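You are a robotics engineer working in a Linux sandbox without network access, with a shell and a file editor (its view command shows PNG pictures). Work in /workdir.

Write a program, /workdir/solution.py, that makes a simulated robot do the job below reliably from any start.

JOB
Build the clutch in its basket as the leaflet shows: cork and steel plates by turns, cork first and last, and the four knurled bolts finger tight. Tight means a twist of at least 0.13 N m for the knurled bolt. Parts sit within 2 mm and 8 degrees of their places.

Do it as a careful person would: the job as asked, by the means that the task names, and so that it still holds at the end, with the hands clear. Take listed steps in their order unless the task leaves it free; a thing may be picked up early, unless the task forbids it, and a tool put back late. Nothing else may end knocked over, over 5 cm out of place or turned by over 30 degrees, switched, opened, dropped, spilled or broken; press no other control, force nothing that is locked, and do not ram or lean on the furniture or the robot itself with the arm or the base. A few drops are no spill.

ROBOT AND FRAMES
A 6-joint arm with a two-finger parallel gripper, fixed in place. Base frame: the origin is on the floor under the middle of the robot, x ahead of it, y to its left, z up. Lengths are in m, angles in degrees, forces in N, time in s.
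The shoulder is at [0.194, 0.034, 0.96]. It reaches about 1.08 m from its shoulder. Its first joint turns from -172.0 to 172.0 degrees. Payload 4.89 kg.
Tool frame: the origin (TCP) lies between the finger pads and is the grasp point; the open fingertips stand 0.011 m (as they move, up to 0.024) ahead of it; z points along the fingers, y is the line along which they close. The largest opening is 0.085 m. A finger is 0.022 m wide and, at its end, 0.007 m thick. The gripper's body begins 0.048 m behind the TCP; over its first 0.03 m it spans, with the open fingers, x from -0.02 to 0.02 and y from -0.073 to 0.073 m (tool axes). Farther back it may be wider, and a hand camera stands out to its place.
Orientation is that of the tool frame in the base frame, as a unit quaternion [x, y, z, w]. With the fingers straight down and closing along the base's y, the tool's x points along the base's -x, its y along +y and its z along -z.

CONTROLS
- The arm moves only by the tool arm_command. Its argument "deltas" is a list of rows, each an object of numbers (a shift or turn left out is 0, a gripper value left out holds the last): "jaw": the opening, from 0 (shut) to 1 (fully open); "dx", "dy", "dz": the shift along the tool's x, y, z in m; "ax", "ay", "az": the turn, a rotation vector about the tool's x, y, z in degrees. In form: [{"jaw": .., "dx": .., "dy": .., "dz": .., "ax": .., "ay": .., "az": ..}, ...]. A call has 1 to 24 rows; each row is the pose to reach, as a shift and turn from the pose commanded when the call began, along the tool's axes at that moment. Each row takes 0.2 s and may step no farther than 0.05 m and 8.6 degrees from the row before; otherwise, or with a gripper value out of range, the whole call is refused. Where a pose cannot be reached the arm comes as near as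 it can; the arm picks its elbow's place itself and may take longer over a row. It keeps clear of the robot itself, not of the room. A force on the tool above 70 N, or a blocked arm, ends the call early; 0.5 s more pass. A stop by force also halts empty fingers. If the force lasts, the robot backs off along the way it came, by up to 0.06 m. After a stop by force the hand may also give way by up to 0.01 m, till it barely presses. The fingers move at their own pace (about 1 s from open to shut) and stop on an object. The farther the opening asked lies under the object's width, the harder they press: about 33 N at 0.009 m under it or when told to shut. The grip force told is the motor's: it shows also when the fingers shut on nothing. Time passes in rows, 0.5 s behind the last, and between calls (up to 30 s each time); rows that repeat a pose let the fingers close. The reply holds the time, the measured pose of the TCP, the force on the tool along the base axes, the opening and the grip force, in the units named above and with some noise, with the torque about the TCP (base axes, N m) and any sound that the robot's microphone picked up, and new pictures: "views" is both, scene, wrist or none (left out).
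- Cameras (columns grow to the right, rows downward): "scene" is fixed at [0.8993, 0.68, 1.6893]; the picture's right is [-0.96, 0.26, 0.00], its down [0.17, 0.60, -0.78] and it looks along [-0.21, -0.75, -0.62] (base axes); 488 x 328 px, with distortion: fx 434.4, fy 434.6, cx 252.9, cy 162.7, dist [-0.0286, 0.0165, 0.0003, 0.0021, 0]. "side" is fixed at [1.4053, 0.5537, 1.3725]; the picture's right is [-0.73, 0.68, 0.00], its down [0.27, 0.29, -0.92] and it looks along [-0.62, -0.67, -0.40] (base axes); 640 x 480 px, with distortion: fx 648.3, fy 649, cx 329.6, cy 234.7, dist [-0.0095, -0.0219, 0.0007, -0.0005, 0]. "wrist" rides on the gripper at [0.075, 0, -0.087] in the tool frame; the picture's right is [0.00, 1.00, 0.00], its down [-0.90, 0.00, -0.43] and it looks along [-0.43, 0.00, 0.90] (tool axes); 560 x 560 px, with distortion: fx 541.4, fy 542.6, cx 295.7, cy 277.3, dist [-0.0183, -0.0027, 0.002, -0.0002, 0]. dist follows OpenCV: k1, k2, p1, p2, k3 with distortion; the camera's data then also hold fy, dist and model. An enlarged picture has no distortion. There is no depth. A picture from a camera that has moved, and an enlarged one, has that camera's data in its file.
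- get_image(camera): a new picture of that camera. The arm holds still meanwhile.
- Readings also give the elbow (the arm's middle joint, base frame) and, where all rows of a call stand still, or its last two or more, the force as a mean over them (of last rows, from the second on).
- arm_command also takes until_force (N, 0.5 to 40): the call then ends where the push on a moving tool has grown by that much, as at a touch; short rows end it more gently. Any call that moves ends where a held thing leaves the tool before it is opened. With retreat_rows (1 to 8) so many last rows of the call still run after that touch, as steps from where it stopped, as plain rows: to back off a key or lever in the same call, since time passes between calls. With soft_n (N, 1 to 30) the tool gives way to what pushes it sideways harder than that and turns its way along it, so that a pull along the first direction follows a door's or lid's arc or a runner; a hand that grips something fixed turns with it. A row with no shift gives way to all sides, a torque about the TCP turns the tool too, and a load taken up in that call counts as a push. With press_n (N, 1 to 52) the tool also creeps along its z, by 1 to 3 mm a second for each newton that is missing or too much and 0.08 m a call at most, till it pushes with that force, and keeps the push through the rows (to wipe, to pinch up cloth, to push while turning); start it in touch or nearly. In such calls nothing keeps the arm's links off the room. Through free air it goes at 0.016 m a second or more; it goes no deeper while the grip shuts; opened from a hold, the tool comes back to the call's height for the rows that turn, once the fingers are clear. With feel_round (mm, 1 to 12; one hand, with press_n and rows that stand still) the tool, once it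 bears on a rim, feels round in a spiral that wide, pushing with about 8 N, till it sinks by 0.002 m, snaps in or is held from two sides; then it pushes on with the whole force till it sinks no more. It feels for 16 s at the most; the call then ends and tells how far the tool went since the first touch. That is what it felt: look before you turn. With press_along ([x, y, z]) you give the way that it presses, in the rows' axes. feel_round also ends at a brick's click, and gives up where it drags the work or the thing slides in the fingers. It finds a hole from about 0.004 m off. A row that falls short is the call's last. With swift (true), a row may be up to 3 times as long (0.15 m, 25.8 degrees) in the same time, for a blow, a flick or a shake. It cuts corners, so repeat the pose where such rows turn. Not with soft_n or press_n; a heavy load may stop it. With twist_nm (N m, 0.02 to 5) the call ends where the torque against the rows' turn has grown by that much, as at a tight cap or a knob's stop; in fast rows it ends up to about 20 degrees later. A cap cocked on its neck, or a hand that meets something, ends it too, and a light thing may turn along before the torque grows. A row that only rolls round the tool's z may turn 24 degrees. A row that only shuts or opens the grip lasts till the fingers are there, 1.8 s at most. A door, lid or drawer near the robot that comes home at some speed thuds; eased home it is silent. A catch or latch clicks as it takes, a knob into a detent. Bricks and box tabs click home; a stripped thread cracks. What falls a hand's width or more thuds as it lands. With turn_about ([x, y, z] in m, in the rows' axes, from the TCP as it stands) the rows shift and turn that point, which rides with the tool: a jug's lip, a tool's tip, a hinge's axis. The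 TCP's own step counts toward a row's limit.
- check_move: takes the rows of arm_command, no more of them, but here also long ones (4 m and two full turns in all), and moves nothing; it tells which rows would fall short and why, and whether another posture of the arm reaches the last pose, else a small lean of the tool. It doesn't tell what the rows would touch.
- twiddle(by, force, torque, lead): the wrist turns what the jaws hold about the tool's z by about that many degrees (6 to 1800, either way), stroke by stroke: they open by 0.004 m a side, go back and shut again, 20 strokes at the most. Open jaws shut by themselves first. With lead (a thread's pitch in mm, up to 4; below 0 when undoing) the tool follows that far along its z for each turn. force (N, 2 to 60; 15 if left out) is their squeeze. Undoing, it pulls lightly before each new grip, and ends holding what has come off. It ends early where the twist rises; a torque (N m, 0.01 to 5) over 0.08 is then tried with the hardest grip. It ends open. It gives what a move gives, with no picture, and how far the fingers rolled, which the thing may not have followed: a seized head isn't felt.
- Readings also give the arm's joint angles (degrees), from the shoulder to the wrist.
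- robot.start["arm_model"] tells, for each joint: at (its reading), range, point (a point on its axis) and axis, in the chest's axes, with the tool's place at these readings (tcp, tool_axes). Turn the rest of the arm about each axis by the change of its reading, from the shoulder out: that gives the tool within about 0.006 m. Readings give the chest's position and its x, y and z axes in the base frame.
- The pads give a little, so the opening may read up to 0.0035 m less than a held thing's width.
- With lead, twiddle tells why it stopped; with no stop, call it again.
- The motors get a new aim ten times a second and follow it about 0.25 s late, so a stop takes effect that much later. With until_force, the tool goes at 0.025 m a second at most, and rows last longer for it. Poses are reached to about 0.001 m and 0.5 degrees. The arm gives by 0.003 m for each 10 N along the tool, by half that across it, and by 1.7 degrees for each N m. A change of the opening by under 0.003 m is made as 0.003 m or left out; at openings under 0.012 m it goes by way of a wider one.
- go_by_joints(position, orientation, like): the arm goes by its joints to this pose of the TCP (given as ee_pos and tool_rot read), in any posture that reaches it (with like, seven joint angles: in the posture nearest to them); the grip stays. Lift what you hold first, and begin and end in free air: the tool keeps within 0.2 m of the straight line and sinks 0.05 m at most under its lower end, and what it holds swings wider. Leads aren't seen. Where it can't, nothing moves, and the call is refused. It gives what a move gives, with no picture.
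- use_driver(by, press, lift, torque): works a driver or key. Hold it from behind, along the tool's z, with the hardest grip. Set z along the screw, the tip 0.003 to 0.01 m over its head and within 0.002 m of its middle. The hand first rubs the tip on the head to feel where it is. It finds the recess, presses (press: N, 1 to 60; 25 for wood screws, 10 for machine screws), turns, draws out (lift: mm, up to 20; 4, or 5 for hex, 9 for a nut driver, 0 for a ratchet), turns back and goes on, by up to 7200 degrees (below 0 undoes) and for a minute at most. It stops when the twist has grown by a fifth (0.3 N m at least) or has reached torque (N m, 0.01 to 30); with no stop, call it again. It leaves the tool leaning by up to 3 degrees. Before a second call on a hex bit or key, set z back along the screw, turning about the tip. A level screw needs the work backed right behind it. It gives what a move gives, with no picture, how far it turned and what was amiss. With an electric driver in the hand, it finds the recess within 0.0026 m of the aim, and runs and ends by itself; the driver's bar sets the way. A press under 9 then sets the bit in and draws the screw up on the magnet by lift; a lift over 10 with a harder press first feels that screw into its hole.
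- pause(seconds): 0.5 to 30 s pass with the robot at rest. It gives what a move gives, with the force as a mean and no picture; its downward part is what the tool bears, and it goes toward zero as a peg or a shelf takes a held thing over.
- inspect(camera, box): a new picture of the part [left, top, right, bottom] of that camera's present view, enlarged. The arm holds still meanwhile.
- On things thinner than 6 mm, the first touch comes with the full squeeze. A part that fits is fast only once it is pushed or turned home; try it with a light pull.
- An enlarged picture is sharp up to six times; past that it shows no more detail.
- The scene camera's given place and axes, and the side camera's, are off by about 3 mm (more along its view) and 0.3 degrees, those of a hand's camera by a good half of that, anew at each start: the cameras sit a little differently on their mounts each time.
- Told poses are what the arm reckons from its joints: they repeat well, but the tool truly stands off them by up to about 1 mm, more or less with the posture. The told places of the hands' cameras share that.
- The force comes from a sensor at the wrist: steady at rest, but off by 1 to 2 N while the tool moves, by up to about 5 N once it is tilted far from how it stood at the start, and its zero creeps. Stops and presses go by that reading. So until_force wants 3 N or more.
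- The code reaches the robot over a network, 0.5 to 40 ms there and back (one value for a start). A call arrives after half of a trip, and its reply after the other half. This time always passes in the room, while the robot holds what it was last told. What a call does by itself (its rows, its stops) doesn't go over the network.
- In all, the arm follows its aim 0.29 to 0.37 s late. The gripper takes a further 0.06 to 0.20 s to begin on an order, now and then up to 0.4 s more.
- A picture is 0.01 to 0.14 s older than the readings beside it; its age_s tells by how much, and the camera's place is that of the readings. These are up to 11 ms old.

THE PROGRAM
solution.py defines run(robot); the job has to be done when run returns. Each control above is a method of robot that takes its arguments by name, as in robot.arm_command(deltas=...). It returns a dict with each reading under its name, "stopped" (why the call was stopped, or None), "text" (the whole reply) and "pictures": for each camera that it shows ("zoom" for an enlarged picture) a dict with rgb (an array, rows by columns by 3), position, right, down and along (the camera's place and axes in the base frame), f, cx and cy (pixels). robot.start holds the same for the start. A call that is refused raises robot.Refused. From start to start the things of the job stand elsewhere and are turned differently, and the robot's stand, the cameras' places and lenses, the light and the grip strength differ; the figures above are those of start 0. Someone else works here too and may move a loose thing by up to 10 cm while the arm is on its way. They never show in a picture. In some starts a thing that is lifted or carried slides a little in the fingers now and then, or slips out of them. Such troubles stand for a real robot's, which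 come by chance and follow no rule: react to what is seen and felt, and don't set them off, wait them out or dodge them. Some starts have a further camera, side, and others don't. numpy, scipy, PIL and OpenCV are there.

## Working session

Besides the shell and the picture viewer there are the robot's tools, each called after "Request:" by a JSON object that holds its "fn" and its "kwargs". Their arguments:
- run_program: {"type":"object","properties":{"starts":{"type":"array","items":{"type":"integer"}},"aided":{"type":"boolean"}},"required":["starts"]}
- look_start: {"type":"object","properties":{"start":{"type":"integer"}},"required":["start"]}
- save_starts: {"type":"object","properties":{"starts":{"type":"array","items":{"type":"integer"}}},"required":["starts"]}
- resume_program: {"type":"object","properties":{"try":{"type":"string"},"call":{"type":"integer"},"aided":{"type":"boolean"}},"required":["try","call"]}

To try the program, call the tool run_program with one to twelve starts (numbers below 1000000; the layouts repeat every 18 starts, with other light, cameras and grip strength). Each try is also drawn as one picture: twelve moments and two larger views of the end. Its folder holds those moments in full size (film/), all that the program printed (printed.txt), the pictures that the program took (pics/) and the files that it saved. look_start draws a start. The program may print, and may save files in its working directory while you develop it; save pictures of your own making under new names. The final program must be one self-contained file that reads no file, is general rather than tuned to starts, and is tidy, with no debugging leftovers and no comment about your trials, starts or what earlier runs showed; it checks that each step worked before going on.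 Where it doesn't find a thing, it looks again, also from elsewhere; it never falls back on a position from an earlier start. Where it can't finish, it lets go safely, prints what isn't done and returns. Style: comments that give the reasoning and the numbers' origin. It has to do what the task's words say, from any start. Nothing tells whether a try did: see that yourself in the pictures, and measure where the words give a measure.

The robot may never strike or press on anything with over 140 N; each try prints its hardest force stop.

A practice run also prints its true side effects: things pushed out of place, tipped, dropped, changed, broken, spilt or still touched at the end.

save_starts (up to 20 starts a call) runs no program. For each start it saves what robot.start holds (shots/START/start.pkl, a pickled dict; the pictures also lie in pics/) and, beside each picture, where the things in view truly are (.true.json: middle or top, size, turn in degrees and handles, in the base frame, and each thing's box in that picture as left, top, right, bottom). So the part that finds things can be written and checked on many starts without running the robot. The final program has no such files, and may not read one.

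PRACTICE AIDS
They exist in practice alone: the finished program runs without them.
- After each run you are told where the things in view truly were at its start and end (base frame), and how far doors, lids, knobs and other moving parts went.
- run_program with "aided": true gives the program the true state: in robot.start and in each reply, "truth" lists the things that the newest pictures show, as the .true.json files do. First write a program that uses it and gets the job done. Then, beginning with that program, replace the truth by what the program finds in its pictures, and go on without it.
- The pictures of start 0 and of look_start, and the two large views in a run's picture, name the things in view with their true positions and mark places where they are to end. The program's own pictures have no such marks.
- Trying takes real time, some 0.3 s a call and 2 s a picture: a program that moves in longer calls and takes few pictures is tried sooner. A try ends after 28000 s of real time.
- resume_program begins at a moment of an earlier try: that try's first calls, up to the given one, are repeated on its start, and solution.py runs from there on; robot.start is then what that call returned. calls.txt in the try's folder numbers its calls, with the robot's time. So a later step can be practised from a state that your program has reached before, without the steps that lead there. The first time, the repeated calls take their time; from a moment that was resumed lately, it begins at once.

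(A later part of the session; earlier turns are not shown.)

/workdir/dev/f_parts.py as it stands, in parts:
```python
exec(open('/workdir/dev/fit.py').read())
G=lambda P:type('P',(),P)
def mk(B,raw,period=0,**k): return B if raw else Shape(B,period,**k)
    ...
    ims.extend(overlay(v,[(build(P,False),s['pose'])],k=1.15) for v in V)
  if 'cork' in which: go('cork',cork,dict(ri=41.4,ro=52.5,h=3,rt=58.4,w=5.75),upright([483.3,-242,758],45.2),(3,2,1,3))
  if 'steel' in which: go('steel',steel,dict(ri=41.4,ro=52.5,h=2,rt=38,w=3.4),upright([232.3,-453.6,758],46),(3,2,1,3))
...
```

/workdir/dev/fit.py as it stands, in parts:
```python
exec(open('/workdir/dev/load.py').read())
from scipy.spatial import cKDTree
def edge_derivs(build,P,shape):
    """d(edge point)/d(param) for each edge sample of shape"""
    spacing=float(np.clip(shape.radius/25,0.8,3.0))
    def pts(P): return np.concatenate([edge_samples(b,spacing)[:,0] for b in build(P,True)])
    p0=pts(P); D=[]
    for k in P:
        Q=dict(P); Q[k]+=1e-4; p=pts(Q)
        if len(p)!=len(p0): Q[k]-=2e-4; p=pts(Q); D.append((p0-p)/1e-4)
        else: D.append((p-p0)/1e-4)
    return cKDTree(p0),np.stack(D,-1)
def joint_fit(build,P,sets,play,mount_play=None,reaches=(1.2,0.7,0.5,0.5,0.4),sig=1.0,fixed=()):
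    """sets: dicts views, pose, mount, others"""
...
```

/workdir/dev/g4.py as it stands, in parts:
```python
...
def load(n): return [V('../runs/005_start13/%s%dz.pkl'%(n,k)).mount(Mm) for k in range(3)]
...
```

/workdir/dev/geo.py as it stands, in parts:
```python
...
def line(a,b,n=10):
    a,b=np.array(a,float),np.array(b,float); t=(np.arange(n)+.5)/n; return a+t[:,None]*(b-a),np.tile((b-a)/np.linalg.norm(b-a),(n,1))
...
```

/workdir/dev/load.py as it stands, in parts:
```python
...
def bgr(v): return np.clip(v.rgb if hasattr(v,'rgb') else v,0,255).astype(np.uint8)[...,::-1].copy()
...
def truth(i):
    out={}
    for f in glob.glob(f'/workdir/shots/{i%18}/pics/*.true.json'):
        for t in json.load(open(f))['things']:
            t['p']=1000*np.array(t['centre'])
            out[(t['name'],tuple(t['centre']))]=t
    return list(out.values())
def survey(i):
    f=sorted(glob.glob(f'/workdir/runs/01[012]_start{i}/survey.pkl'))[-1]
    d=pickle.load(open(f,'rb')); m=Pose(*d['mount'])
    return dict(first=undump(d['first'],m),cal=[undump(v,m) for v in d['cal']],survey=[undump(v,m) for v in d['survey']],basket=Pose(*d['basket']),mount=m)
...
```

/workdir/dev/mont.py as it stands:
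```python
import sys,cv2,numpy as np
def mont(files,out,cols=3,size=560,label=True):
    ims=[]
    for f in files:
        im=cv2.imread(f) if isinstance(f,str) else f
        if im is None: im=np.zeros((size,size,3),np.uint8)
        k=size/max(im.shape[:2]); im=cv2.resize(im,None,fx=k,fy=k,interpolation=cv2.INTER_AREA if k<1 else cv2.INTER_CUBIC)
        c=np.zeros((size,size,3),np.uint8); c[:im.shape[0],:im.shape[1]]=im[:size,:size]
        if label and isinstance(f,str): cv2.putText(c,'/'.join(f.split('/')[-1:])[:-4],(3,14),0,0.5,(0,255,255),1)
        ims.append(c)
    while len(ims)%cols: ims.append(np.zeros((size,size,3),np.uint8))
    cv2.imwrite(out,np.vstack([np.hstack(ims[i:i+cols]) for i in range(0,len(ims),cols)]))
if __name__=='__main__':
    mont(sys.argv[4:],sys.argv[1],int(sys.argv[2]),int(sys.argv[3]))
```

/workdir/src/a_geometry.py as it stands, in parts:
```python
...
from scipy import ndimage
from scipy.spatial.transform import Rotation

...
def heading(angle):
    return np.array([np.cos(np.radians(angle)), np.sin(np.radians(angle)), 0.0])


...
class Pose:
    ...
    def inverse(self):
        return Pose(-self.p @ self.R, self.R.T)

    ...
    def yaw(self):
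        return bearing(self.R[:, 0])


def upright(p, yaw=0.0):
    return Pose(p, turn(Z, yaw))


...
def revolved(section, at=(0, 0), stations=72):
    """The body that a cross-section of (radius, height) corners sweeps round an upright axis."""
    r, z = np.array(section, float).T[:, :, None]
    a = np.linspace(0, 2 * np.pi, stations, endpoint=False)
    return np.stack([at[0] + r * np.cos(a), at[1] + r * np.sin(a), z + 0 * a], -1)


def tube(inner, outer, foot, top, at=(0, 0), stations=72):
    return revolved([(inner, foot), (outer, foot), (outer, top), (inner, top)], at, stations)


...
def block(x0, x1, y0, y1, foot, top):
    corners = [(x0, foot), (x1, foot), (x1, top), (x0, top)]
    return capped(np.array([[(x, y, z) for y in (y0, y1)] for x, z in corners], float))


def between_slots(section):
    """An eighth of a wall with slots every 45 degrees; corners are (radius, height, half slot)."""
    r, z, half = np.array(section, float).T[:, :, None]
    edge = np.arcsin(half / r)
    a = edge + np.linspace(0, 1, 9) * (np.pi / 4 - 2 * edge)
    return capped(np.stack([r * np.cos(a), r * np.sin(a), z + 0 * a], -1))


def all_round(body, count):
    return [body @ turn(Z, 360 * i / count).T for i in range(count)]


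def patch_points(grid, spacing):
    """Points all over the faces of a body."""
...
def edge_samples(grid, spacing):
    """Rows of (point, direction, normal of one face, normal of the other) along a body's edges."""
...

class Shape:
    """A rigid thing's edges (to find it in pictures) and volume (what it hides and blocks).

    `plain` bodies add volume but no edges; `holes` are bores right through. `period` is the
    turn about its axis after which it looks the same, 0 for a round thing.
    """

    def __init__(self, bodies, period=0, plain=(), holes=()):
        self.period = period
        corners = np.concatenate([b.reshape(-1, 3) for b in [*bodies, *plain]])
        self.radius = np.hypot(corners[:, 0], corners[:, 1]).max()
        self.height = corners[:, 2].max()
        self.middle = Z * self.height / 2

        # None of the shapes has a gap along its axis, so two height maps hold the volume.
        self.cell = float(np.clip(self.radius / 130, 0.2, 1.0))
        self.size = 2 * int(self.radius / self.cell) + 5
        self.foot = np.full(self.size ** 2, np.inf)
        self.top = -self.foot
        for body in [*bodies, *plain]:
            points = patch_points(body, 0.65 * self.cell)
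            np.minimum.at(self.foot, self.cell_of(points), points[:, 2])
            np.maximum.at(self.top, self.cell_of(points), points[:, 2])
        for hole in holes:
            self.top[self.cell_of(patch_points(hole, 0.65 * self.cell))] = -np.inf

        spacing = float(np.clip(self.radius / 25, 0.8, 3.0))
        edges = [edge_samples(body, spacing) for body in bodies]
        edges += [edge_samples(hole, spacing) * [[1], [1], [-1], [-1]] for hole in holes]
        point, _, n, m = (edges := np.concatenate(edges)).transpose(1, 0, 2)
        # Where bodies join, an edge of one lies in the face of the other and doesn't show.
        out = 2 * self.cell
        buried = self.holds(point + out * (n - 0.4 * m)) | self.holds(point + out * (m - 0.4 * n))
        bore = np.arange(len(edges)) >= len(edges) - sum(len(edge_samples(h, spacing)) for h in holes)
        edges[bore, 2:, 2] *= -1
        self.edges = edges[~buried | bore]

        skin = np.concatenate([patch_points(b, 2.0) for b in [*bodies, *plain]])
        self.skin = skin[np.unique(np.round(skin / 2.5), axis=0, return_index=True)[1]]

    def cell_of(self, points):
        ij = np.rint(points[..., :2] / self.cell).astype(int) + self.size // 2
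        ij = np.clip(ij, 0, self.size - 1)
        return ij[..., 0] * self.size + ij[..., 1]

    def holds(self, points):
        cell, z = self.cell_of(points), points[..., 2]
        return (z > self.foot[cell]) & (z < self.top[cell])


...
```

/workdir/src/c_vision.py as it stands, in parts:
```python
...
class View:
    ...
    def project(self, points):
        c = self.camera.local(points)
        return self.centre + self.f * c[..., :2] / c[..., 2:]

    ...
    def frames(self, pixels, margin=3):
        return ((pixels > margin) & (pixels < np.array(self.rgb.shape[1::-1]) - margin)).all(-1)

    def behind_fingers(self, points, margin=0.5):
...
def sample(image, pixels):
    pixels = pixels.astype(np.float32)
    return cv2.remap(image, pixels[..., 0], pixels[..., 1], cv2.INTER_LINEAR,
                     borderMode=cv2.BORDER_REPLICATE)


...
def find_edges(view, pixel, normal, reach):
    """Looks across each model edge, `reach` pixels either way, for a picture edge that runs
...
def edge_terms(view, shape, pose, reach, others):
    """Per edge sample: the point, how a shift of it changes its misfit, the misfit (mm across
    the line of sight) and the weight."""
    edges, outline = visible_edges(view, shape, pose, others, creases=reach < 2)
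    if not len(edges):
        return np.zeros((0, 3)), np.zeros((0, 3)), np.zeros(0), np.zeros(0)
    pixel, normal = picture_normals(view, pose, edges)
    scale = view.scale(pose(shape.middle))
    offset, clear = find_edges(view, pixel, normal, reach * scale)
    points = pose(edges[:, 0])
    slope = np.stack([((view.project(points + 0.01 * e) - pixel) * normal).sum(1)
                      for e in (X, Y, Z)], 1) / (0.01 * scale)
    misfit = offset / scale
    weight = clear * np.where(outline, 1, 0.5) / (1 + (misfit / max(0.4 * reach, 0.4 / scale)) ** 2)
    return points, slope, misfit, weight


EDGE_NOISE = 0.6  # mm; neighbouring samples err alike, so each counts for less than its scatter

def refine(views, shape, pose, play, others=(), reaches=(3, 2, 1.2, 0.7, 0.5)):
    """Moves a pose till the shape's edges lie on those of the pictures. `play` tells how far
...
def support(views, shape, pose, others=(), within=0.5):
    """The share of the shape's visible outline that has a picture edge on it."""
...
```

```bash
cd /workdir && python3 - <<'E'
s=open('/workdir/src/c_vision.py').read()
s=s.replace('''    offset, clear = find_edges(view, pixel, normal, reach * scale)
    points = pose(edges[:, 0])
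''','''    offset, clear = find_edges(view, pixel, normal, reach * scale)
    # A picture edge belongs to the nearest model edge that runs the same way, as with the
    # upper and lower edge of a thin plate.
    found = pixel + offset[:, None] * normal
    rival = cKDTree(pixel).query(found, np.minimum(np.arange(1, 5), len(pixel)))[1]
    apart = abs(((found[:, None] - pixel[rival]) * normal[rival]).sum(2))
    parallel = abs((normal[rival] * normal[:, None]).sum(2)) > 0.95
    clear = clear * ~(parallel & (apart < abs(offset[:, None]) - 0.25 * scale)).any(1)
    points = pose(edges[:, 0])
''').replace("creases=reach < 2)","creases=reach < 2.5)").replace("np.where(outline, 1, 0.5)","np.where(outline, 1, 0.7)")
open('/workdir/src/c_vision.py','w').write(s)
s=open('/workdir/src/a_geometry.py').read()
s=s.replace("from scipy.spatial.transform","from scipy.spatial import cKDTree\nfrom scipy.spatial.transform")
open('/workdir/src/a_geometry.py','w').write(s)
s=open('/workdir/dev/fit.py').read()
s=s.replace("    p0=pts(P); D=[]\n","    P={k:v+1e-3*(i+1)*.37 for i,(k,v) in enumerate(P.items())}; p0=pts(P); D=[]\n").replace("1e-4","1e-6")
open('/workdir/dev/fit.py','w').write(s)
s=open('/workdir/dev/f_parts.py').read()
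s=s.replace("ri=41.4,ro=52.5,h=3,rt=58.4,w=5.75),upright([483.3,-242,758],45.2),(3,2,1,3)","ri=41.4,ro=52.5,h=3,rt=58.4,w=5.75),upright([483.3,-242,758],45.2),(3,2,1,3)")
open('/workdir/dev/f_parts.py','w').write(s)
E
python3 -c "
exec(open('/workdir/dev/load.py').read())
print({t['name']:t['size'] for t in truth(5)})"
python3 dev/f_parts.py cork steel hub washer button press | grep -v -E "^(1.2|0.7|0.5|0.4|sd) " | uniq -w 5
```

```text
{'thrust washer': [0.036, 0.036, 0.002], 'clutch hub': [0.105, 0.105, 0.048], 'pressure plate': [0.105, 0.105, 0.016], 'cork plate': [0.118, 0.118, 0.003], 'steel plate': [0.105, 0.105, 0.002], 'thrust button': [0.017, 0.017, 0.02], 'clutch spring': [0.016, 0.016, 0.024], 'knurled bolt': [0.018, 0.018, 0.027]}
0.3 rms 0.112 w 0.39 {'ri': 41.82, 'ro': 52.9, 'h': 0.99, 'rt': 58.82, 'w': 5.9}
cork [ 483.26 -241.97  759.38] 45.0 [-0.006  0.006  1.   ]
0.3 rms 0.100 w 0.50 {'ri': 41.32, 'ro': 52.26, 'h': 0.32, 'rt': 38.23, 'w': 3.46}
steel [ 232.82 -452.72  759.13] 45.9 [-0.002 -0.001  1.   ]
0.3 rms 0.121 w 0.32 {'di': 33.14, 'ro': 52.35, 'f': 4.23, 'dm': 36.69, 'dh': 23.75, 'rb': 14.16, 'hb': 16.0, 'sl': 4.22, 'do': 40.44, 'k': 20.86, 'dt': 39.01, 'sl2': 6.21, 'pi': 3.07, 'po': 4.87, 'pk': 46.9, 'pt': 4.63, 'ph': 48.72, 'R': 26.0}
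hub [ 363.82 -347.51  739.03] 74.84 [-0.003  0.003  1.   ]
0.3 rms 0.101 w 0.45 {'ri': 9.93, 'ro': 17.75, 'h': 1.97}
washer [ 659.48 -414.51  757.39] -0.05 [ 0.009 -0.005  1.   ]
0.3 rms 0.096 w 0.45 {'rs': 4.3, 'hs': 10.13, 'rh': 8.29, 'h': 18.8}
button [ 343.7  -561.33  747.51] -0.07 [-0.005 -0.006  1.   ]
{'name': 'pressure plate', 'centre': [0.297, -0.682, 0.759], 'size': [0.105, 0.105, 0.016], 'yaw': -49.0, 'tilt': 12, 'foot_top_z': [0.739, 0.779], 'box': [315, 181, 353, 204], 'p': array([ 297., -682.,  759.])}
0.3 rms 0.106 w 0.44 {'ro': 52.42, 'h': 3.59, 'bi': 4.97, 'bo': 11.32, 'bh': 15.09, 'hr': 5.66, 'R': 26.02}
press [ 296.83 -680.17  750.99] -49.19 [ 0.15  -0.151  0.977]
```

View /workdir/pics/m1.png

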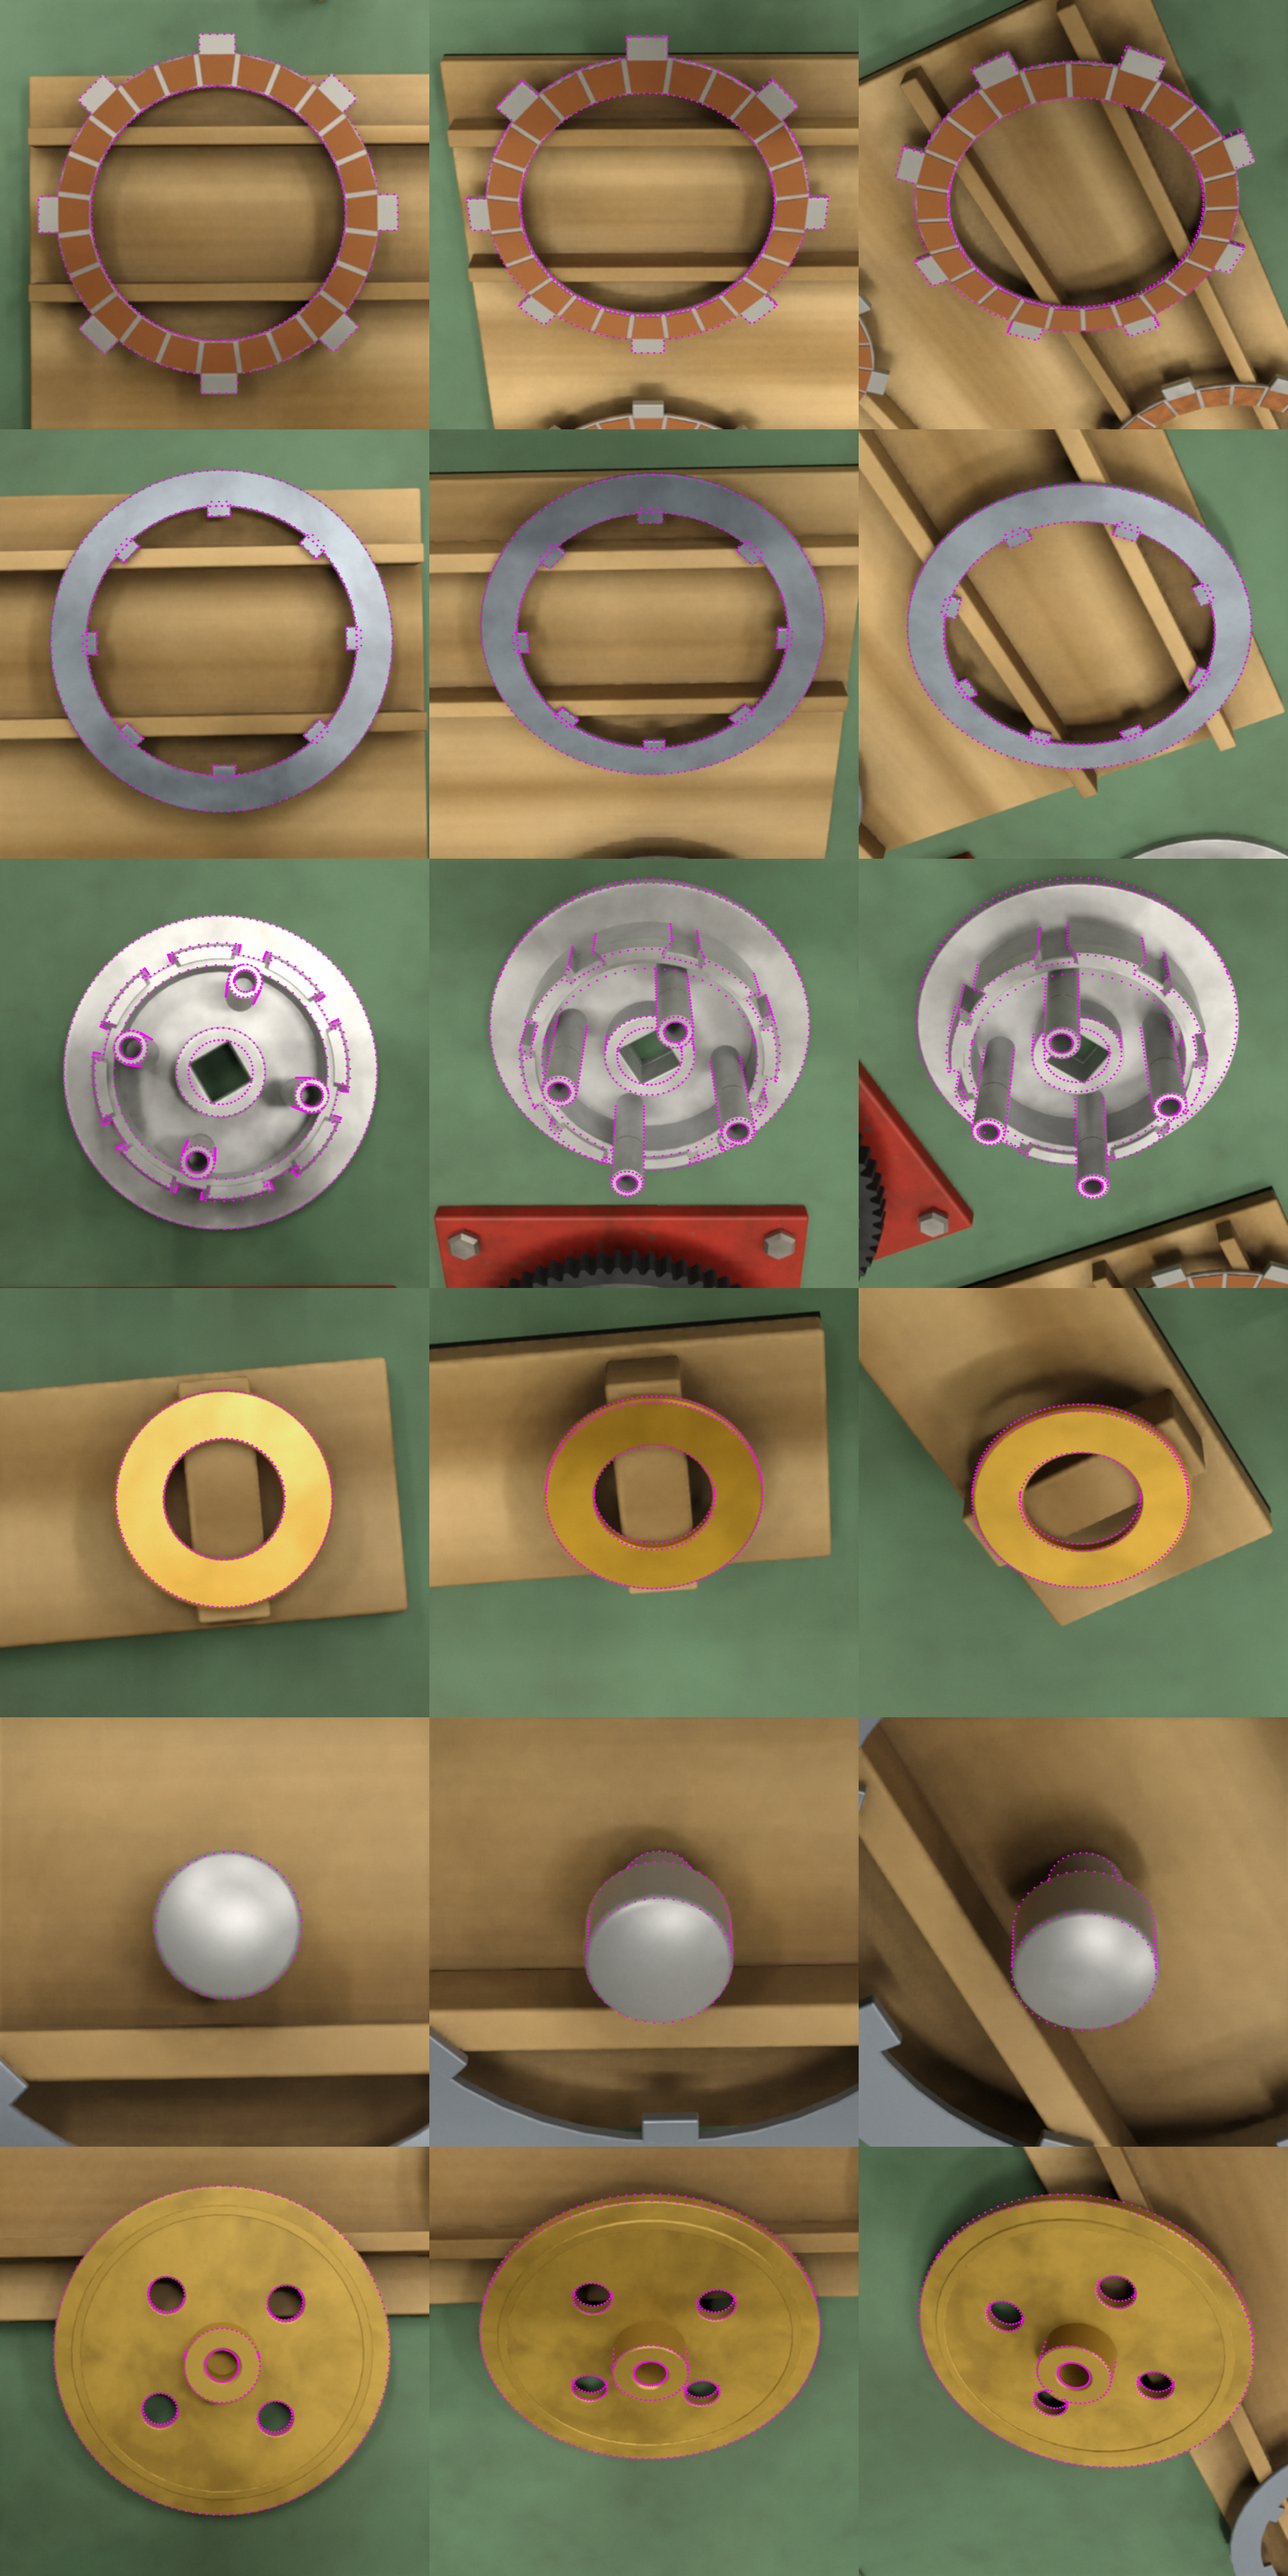

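```bash
cd /workdir && cat > /tmp/t.py <<'E'
exec(open('/workdir/dev/load.py').read())
def mosaic(d,z,k=1.5):
    b=d['basket']; xs=np.arange(-330,260,1/k); ys=np.arange(-650,650,1/k)
    P=b(np.stack([*np.meshgrid(xs,ys,indexing='ij'),np.full((len(xs),len(ys)),z)],-1))
    out=np.zeros(P.shape,np.float32); best=np.full(P.shape[:2],1e9)
    for v in d['survey']+[d['first']]:
        px=v.project(P); ok=v.frames(px)&~v.behind_fingers(P,2)
        c=np.where(ok,np.linalg.norm(P-v.camera.p,axis=2),2e9); m=c<best
        out[m]=sample(v.rgb,px)[m]; best[m]=c[m]
    im=bgr(out)
    for y in range(-600,601,100): cv2.putText(im,str(y),(int((y+650)*k)-10,12),0,.4,(255,255,255)); cv2.line(im,(int((y+650)*k),14),(int((y+650)*k),24),(255,255,255))
    for x in range(-300,260,100): cv2.putText(im,str(x),(2,int((x+330)*k)+4),0,.4,(255,255,255))
    return im
cv2.imwrite('pics/m1.png',np.vstack([mosaic(survey(i),8) for i in (6,17)]))
E
python3 /tmp/t.py
```

```text
(no output)
```

View /workdir/pics/m1.png

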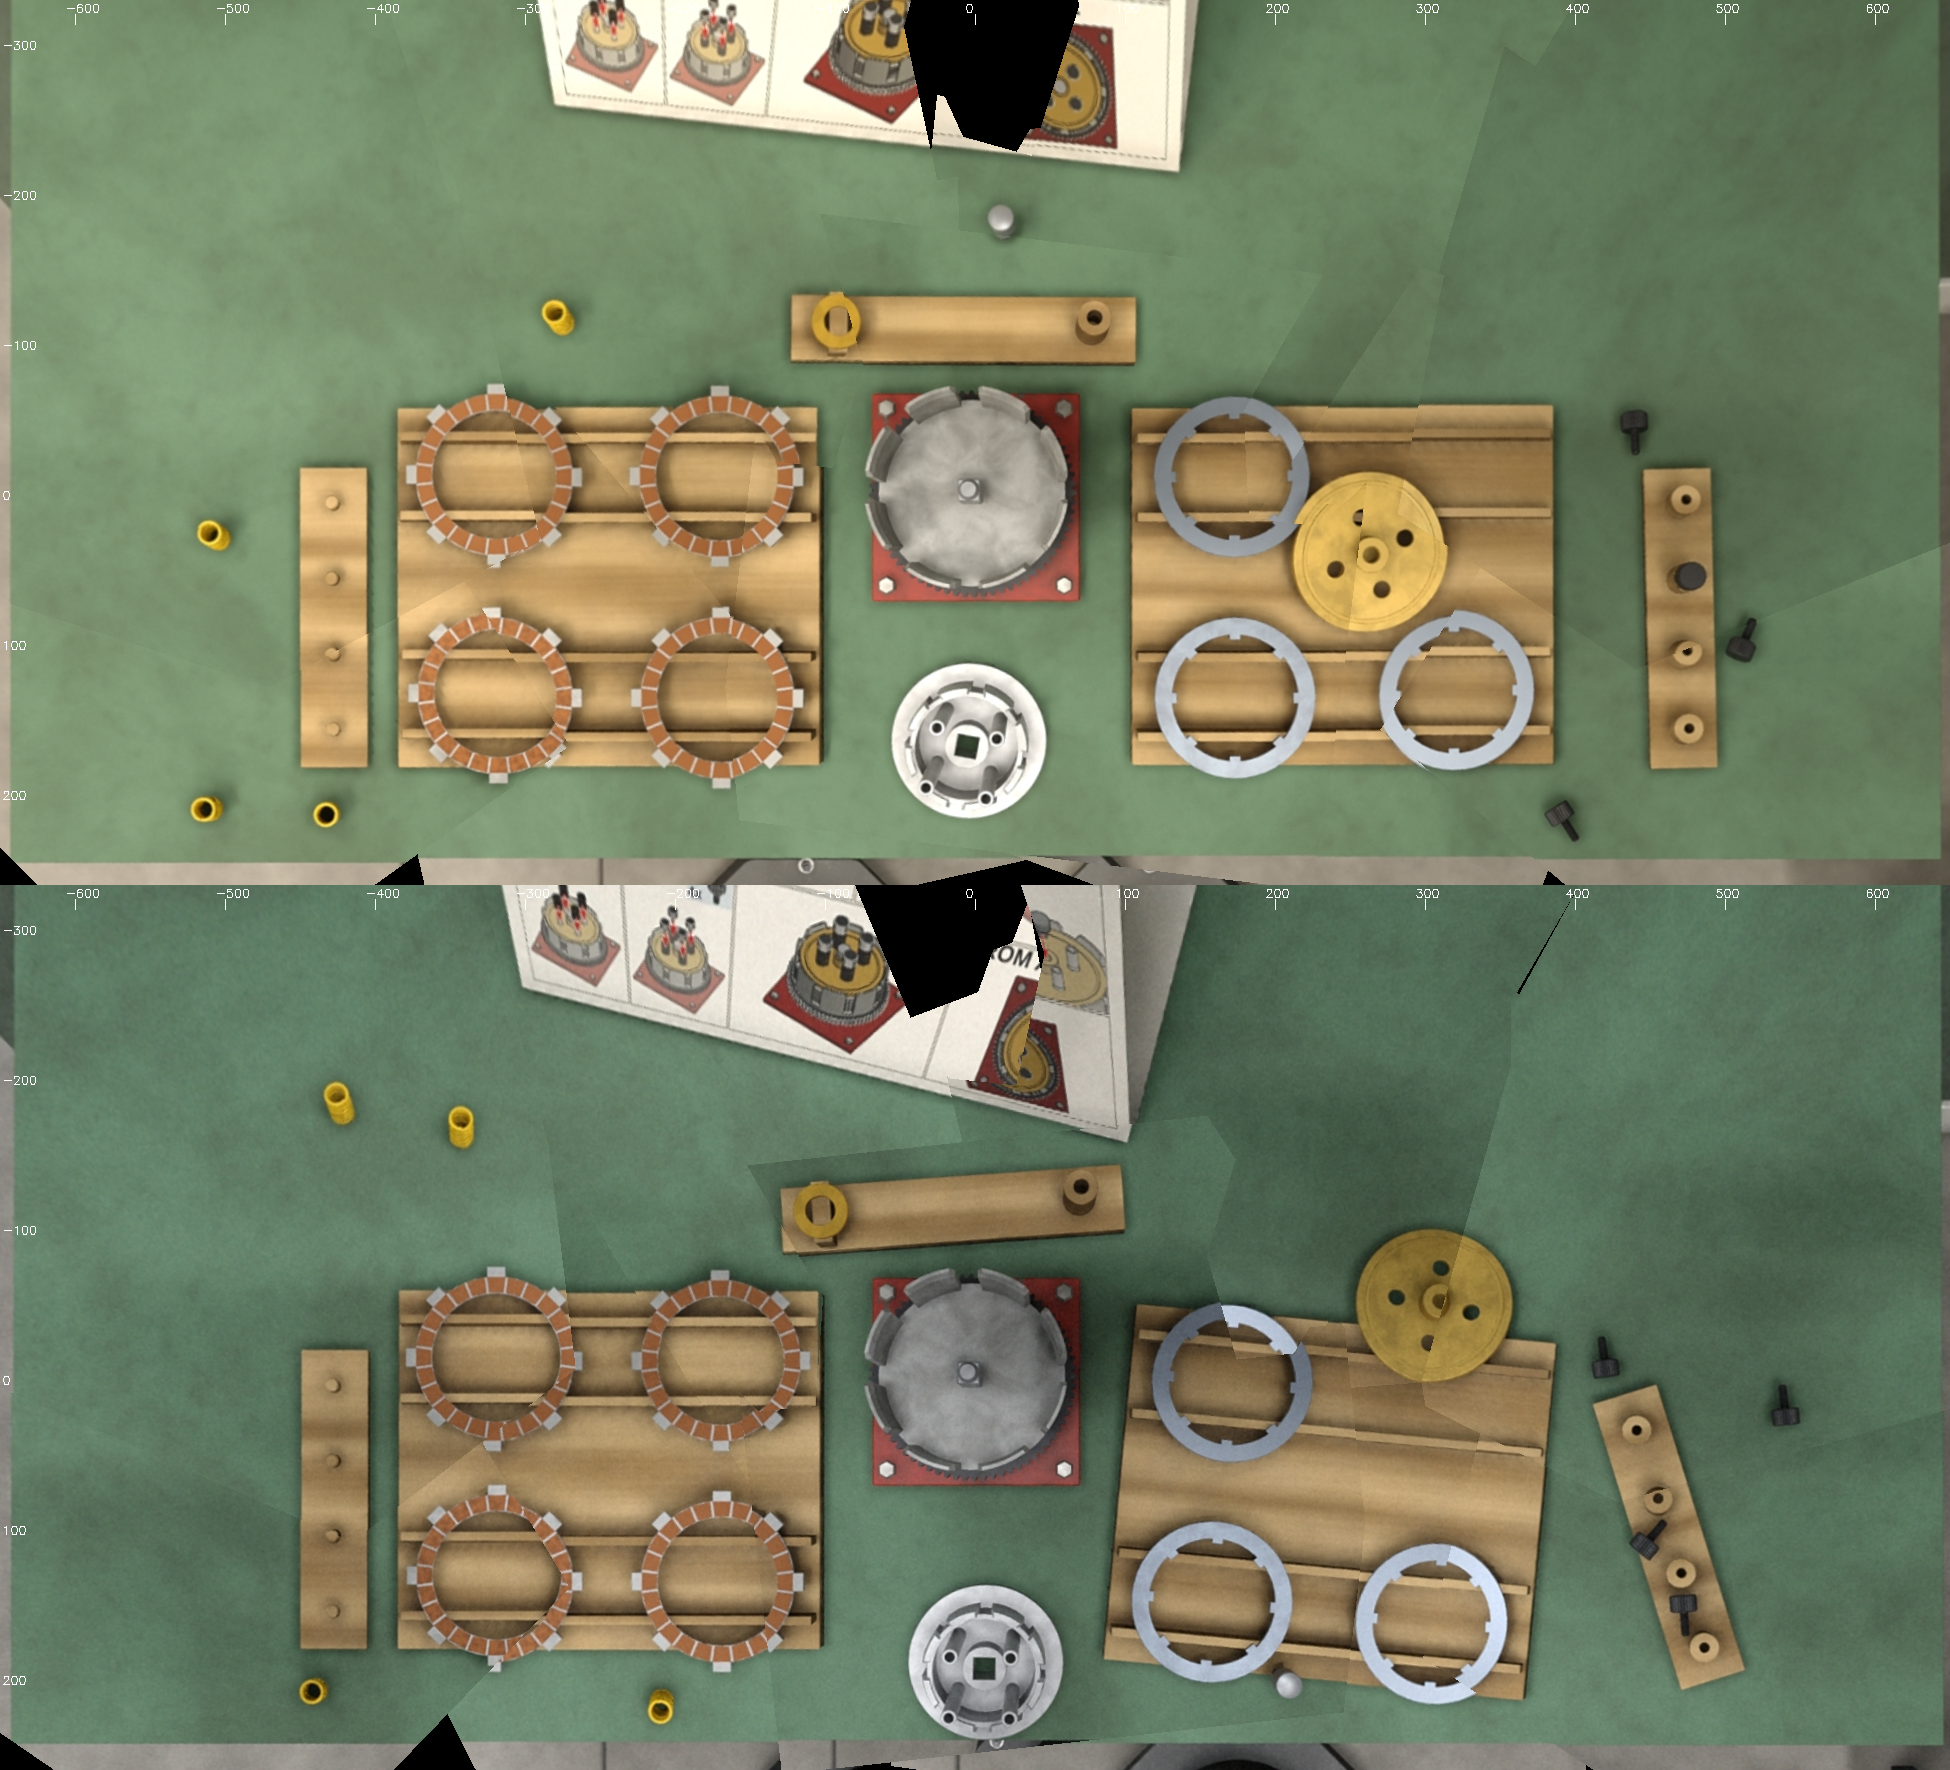

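```bash
cd /workdir && python3 - <<'E'
s=open('/workdir/src/a_geometry.py').read()
a=s.index('class Shape:')
s=s[:a]+'''class Shape:
    """A rigid thing's edges (to find it in pictures) and volume (what it hides and blocks).

    `period` is the turn about its axis after which it looks the same, 0 for a round thing.
    `plain` bodies add volume but no edges; `holes` are bores right through. Of a `thin` shape
    only the upper edges count: its narrow sides mirror what is near and hardly show.
    """

    def __init__(self, bodies, period=0, plain=(), holes=(), thin=False):
        self.period = period
        corners = np.concatenate([b.reshape(-1, 3) for b in [*bodies, *plain]])
        self.radius = np.hypot(corners[:, 0], corners[:, 1]).max()
        self.height = corners[:, 2].max()
        self.middle = Z * self.height / 2

        # None of the shapes has a gap along its axis, so two height maps hold the volume.
        self.cell = float(np.clip(self.radius / 130, 0.2, 1.0))
        self.size = 2 * int(self.radius / self.cell) + 5
        self.foot = np.full(self.size ** 2, np.inf)
        self.top = -self.foot
        for body in [*bodies, *plain]:
            points = patch_points(body, 0.65 * self.cell)
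            np.minimum.at(self.foot, self.cell_of(points), points[:, 2])
            np.maximum.at(self.top, self.cell_of(points), points[:, 2])
        for hole in holes:
            self.top[self.cell_of(patch_points(hole, 0.65 * self.cell))] = -np.inf

        spacing = float(np.clip(self.radius / 25, 0.8, 3.0))
        edges = np.concatenate([edge_samples(body, spacing) for body in bodies])
        point, _, n, m = edges.transpose(1, 0, 2)
        # Where bodies join, an edge of one lies in the face of the other and doesn't show.
        out = min(2 * self.cell, 1.5)
        buried = self.holds(point + out * (n - 0.4 * m)) | self.holds(point + out * (m - 0.4 * n))
        edges = edges[~buried & (not thin or point[:, 2] > self.height - 0.1)]
        # A bore's wall faces inward.
        inward = np.array([[1, 1, 1], [1, 1, 1], [-1, -1, 1], [-1, -1, 1]])
        self.edges = np.concatenate([edges, *[edge_samples(h, spacing) * inward for h in holes]])

        skin = np.concatenate([patch_points(b, 2.0) for b in [*bodies, *plain]])
        self.skin = skin[np.unique(np.round(skin / 2.5), axis=0, return_index=True)[1]]

    def cell_of(self, points):
        ij = np.rint(points[..., :2] / self.cell).astype(int) + self.size // 2
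        ij = np.clip(ij, 0, self.size - 1)
        return ij[..., 0] * self.size + ij[..., 1]

    def holds(self, points):
        cell, z = self.cell_of(points), points[..., 2]
        return (z > self.foot[cell]) & (z < self.top[cell])


# All dimensions were measured in close pictures taken from several sides. A shape's origin is
# the middle of its foot, as it stands in the finished clutch.
POSTS = [26.0 * heading(45 + 90 * i) for i in range(4)]
POST_TOP, FLANGE = 48.0, 4.0
BASE_SIDE = 139.4
BASKET_FLOOR, BASKET_RIM = 33.6, 67.5
BOARD_TOP, RAIL_TOP = 8.0, 18.0

BASKET = Shape(
    [block(-69.7, 69.7, -69.7, 69.7, 0, 7.3), tube(0, 58.55, 22, BASKET_FLOOR),
     block(-6.9, 6.9, -6.9, 6.9, BASKET_FLOOR, 53),
     revolved([(0, 53), (6.6, 53), (4.5, 56.9), (0, 56.9)], stations=36),
     *all_round(between_slots([(54.5, BASKET_FLOOR, 6.63), (58.55, BASKET_FLOOR, 6.63),
                               (58.55, 63, 6.63), (58.55, BASKET_RIM, 9.4),
                               (56.4, BASKET_RIM, 9.4), (54.5, 63, 6.63)]), 8)],
    period=90, plain=[tube(0, 67, 7.3, 22)])
WASHER = Shape([tube(9.95, 17.8, 0, 2)], thin=True)
HUB = Shape(
    [tube(33.1, 52.4, 0, FLANGE), tube(33.1, 36.7, FLANGE, 24),
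     *all_round(between_slots([(36.7, FLANGE, 4.25), (40.5, FLANGE, 4.25), (40.5, 20.5, 4.25),
                               (39, 24, 6.2), (36.7, 24, 6.2)]), 8),
     *all_round(block(7.25, 9, -7.25, 7.25, 0, 15.5), 4),
     *[tube(3.1, 4.9, FLANGE, POST_TOP, at, 24) for at in POSTS]],
    period=90, plain=[tube(10.3, 33.1, 0, FLANGE), tube(9, 14.2, FLANGE, 15.6)])
CORK = Shape([tube(41.9, 53, 0, 3), *all_round(block(52.5, 58.9, -5.9, 5.9, 0, 3), 8)], 45, thin=True)
STEEL = Shape([tube(41.4, 52.4, 0, 2), *all_round(block(38.3, 42, -3.5, 3.5, 0, 2), 8)], 45, thin=True)
PRESSURE_PLATE = Shape([tube(0, 52.45, 0, 4), tube(5, 11.35, 4, 15.5, stations=48)], 90,
                       holes=[tube(0, 5.7, 0, 4, at, 32) for at in POSTS])
BUTTON = Shape([tube(0, 4.35, 0, 10, stations=36), tube(0, 8.35, 10, 19, stations=48)])
SPRING = Shape([tube(5.6, 8, 0, 24, stations=48)])
BOLT = Shape([tube(0, 3, 0, 17, stations=24), tube(0, 9, 17, 27, stations=48)])

RACK = Shape([block(-140, 140, -120, 120, 0, BOARD_TOP),
              *[block(-137, 137, y - 3, y + 3, BOARD_TOP, RAIL_TOP) for y in (-99, -47, 47, 99)]], 180)
WASHER_BOARD = Shape([block(-115, 115, -22, 22, 0, BOARD_TOP),
                      block(-90, -80, -19, 19, BOARD_TOP, RAIL_TOP),
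                      tube(5, 10, BOARD_TOP, 26, (85, 0), 24)], 360)
PEG_BOARD = Shape([block(-100, 100, -22, 22, 0, BOARD_TOP),
                   *[tube(0, 4, BOARD_TOP, 20, (x, 0), 24) for x in (-75, -25, 25, 75)]], 180)
BOLT_BOARD = Shape([block(-100, 100, -22, 22, 0, BOARD_TOP),
                    *[tube(3.3, 9, BOARD_TOP, 26, (x, 0), 24) for x in (-75, -25, 25, 75)]], 180)
'''
open('/workdir/src/a_geometry.py','w').write(s)
E
cat > dev/f_boards.py <<'E'
exec(open('/workdir/dev/f_parts.py').read().split("if __name__")[0])
def rack(P,raw):
    g=G(P); return mk([block(-g.a,g.a,-g.b,g.b,0,g.h),*[block(-g.l,g.l,y-g.w,y+g.w,g.h,g.t) for y in (-g.y2,-g.y1,g.y1,g.y2)]],raw,180)
def wb(P,raw):
    g=G(P); return mk([block(-g.a,g.a,-g.b,g.b,0,g.h),block(-g.x-g.w,-g.x+g.w,-g.l,g.l,g.h,g.t),tube(g.ri,g.ro,g.h,g.st,(g.sx,0),24)],raw,360)
def peg(P,raw):
    g=G(P); return mk([block(-g.a,g.a,-g.b,g.b,0,g.h),*[tube(g.ri,g.ro,g.h,g.st,(x*g.p,0),24) for x in (-1.5,-.5,.5,1.5)]],raw,180)
for name,build,P,loc in [('rack',rack,dict(a=140,b=120,h=8,l=137,w=3,t=18,y1=47,y2=99),{6:[(60,-245,90),(60,245,90)],17:[(60,-245,90),(72,237,94.6)]}),
   ('wb',wb,dict(a=115,b=22,h=8,x=85,w=5,l=19,t=18,ri=5,ro=10,st=26,sx=85),{6:[(-112,-7,90)],17:[(-114,-14,94)]}),
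   ('peg',peg,dict(a=100,b=22,h=8,ri=0,ro=4,st=20,p=50),{6:[(81,-427,0)],17:[(79,-427,0)]}),
   ('holder',peg,dict(a=100,b=22,h=8,ri=3.3,ro=9,st=26,p=50),{6:[(81,470,1)],17:[(105,463,17)]})]:
    sets=[]
    for i,L in loc.items():
        d=survey(i)
        for x,y,a in L:
            if name=='rack' and i==17 and y>0: a=85.4
            if name=='wb' and i==17: a=94
            V=d['survey']+[d['first']]+(d['cal'] if name=='wb' else [])
            pose=refine(V,build(P,False),d['basket']@upright([x,y,0],a),(5,.1,.01,3),reaches=(6,4,3,2,1))
            sets.append(dict(views=V,pose=pose)); print(name,i,(d['basket'].inverse()@pose).p.round(),(d['basket'].inverse()@pose).yaw.round(1),round(support(V,build(P,False),pose),2))
    joint_fit(build,P,sets,(5,.3,.02,3),reaches=(2,2,1.5,1.2,1,1,.8),sig=2)
E
python3 dev/f_boards.py | grep -v -E "^(1.2|1.5|2|1) "
```

```text
rack 6 [  62. -245.   -1.] 90.1 0.39
rack 6 [ 60. 245.  -1.] 90.0 0.33
rack 17 [  61. -245.   -1.] 89.9 0.42
rack 17 [ 74. 237.  -1.] 84.6 0.23
0.8 rms 0.337 w 0.07 {'a': 139.9, 'b': 120.11, 'h': 5.87, 'l': 137.72, 'w': 2.86, 't': 17.01, 'y1': 46.11, 'y2': 98.04}
sd {'a': 0.04, 'b': 0.08, 'h': 0.22, 'l': 0.14, 'w': 0.03, 't': 0.26, 'y1': 0.04, 'y2': 0.06}
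wb 6 [-112.   -7.   -0.] 89.8 0.52
wb 17 [-115.  -15.   -0.] 94.1 0.55
0.8 rms 0.179 w 0.29 {'a': 113.92, 'b': 21.55, 'h': 7.62, 'x': 83.65, 'w': 5.82, 'l': 19.77, 't': 17.77, 'ri': 4.82, 'ro': 10.87, 'st': 27.65, 'sx': 84.36}
sd {'a': 0.11, 'b': 0.04, 'h': 0.09, 'x': 0.19, 'w': 0.13, 'l': 0.19, 't': 0.23, 'ri': 0.08, 'ro': 0.06, 'st': 0.13, 'sx': 0.13}
peg 6 [  82. -428.    0.] 0.1 0.64
peg 17 [  80. -428.   -0.] -0.0 0.64
0.8 rms 0.253 w 0.11 {'a': 99.99, 'b': 22.26, 'h': 4.05, 'ri': 0.0, 'ro': 3.64, 'st': 14.18, 'p': 49.92}
sd {'a': 0.18, 'b': 0.07, 'h': 0.59, 'ri': 2.0, 'ro': 0.11, 'st': 0.87, 'p': 0.16}
holder 6 [ 82. 471.  -0.] 1.3 0.77
holder 17 [105. 462.  -0.] 17.2 0.83
0.8 rms 0.183 w 0.13 {'a': 100.06, 'b': 22.35, 'h': 4.01, 'ri': 3.14, 'ro': 9.12, 'st': 24.39, 'p': 50.16}
sd {'a': 0.16, 'b': 0.07, 'h': 0.53, 'ri': 0.08, 'ro': 0.08, 'st': 0.59, 'p': 0.08}
```

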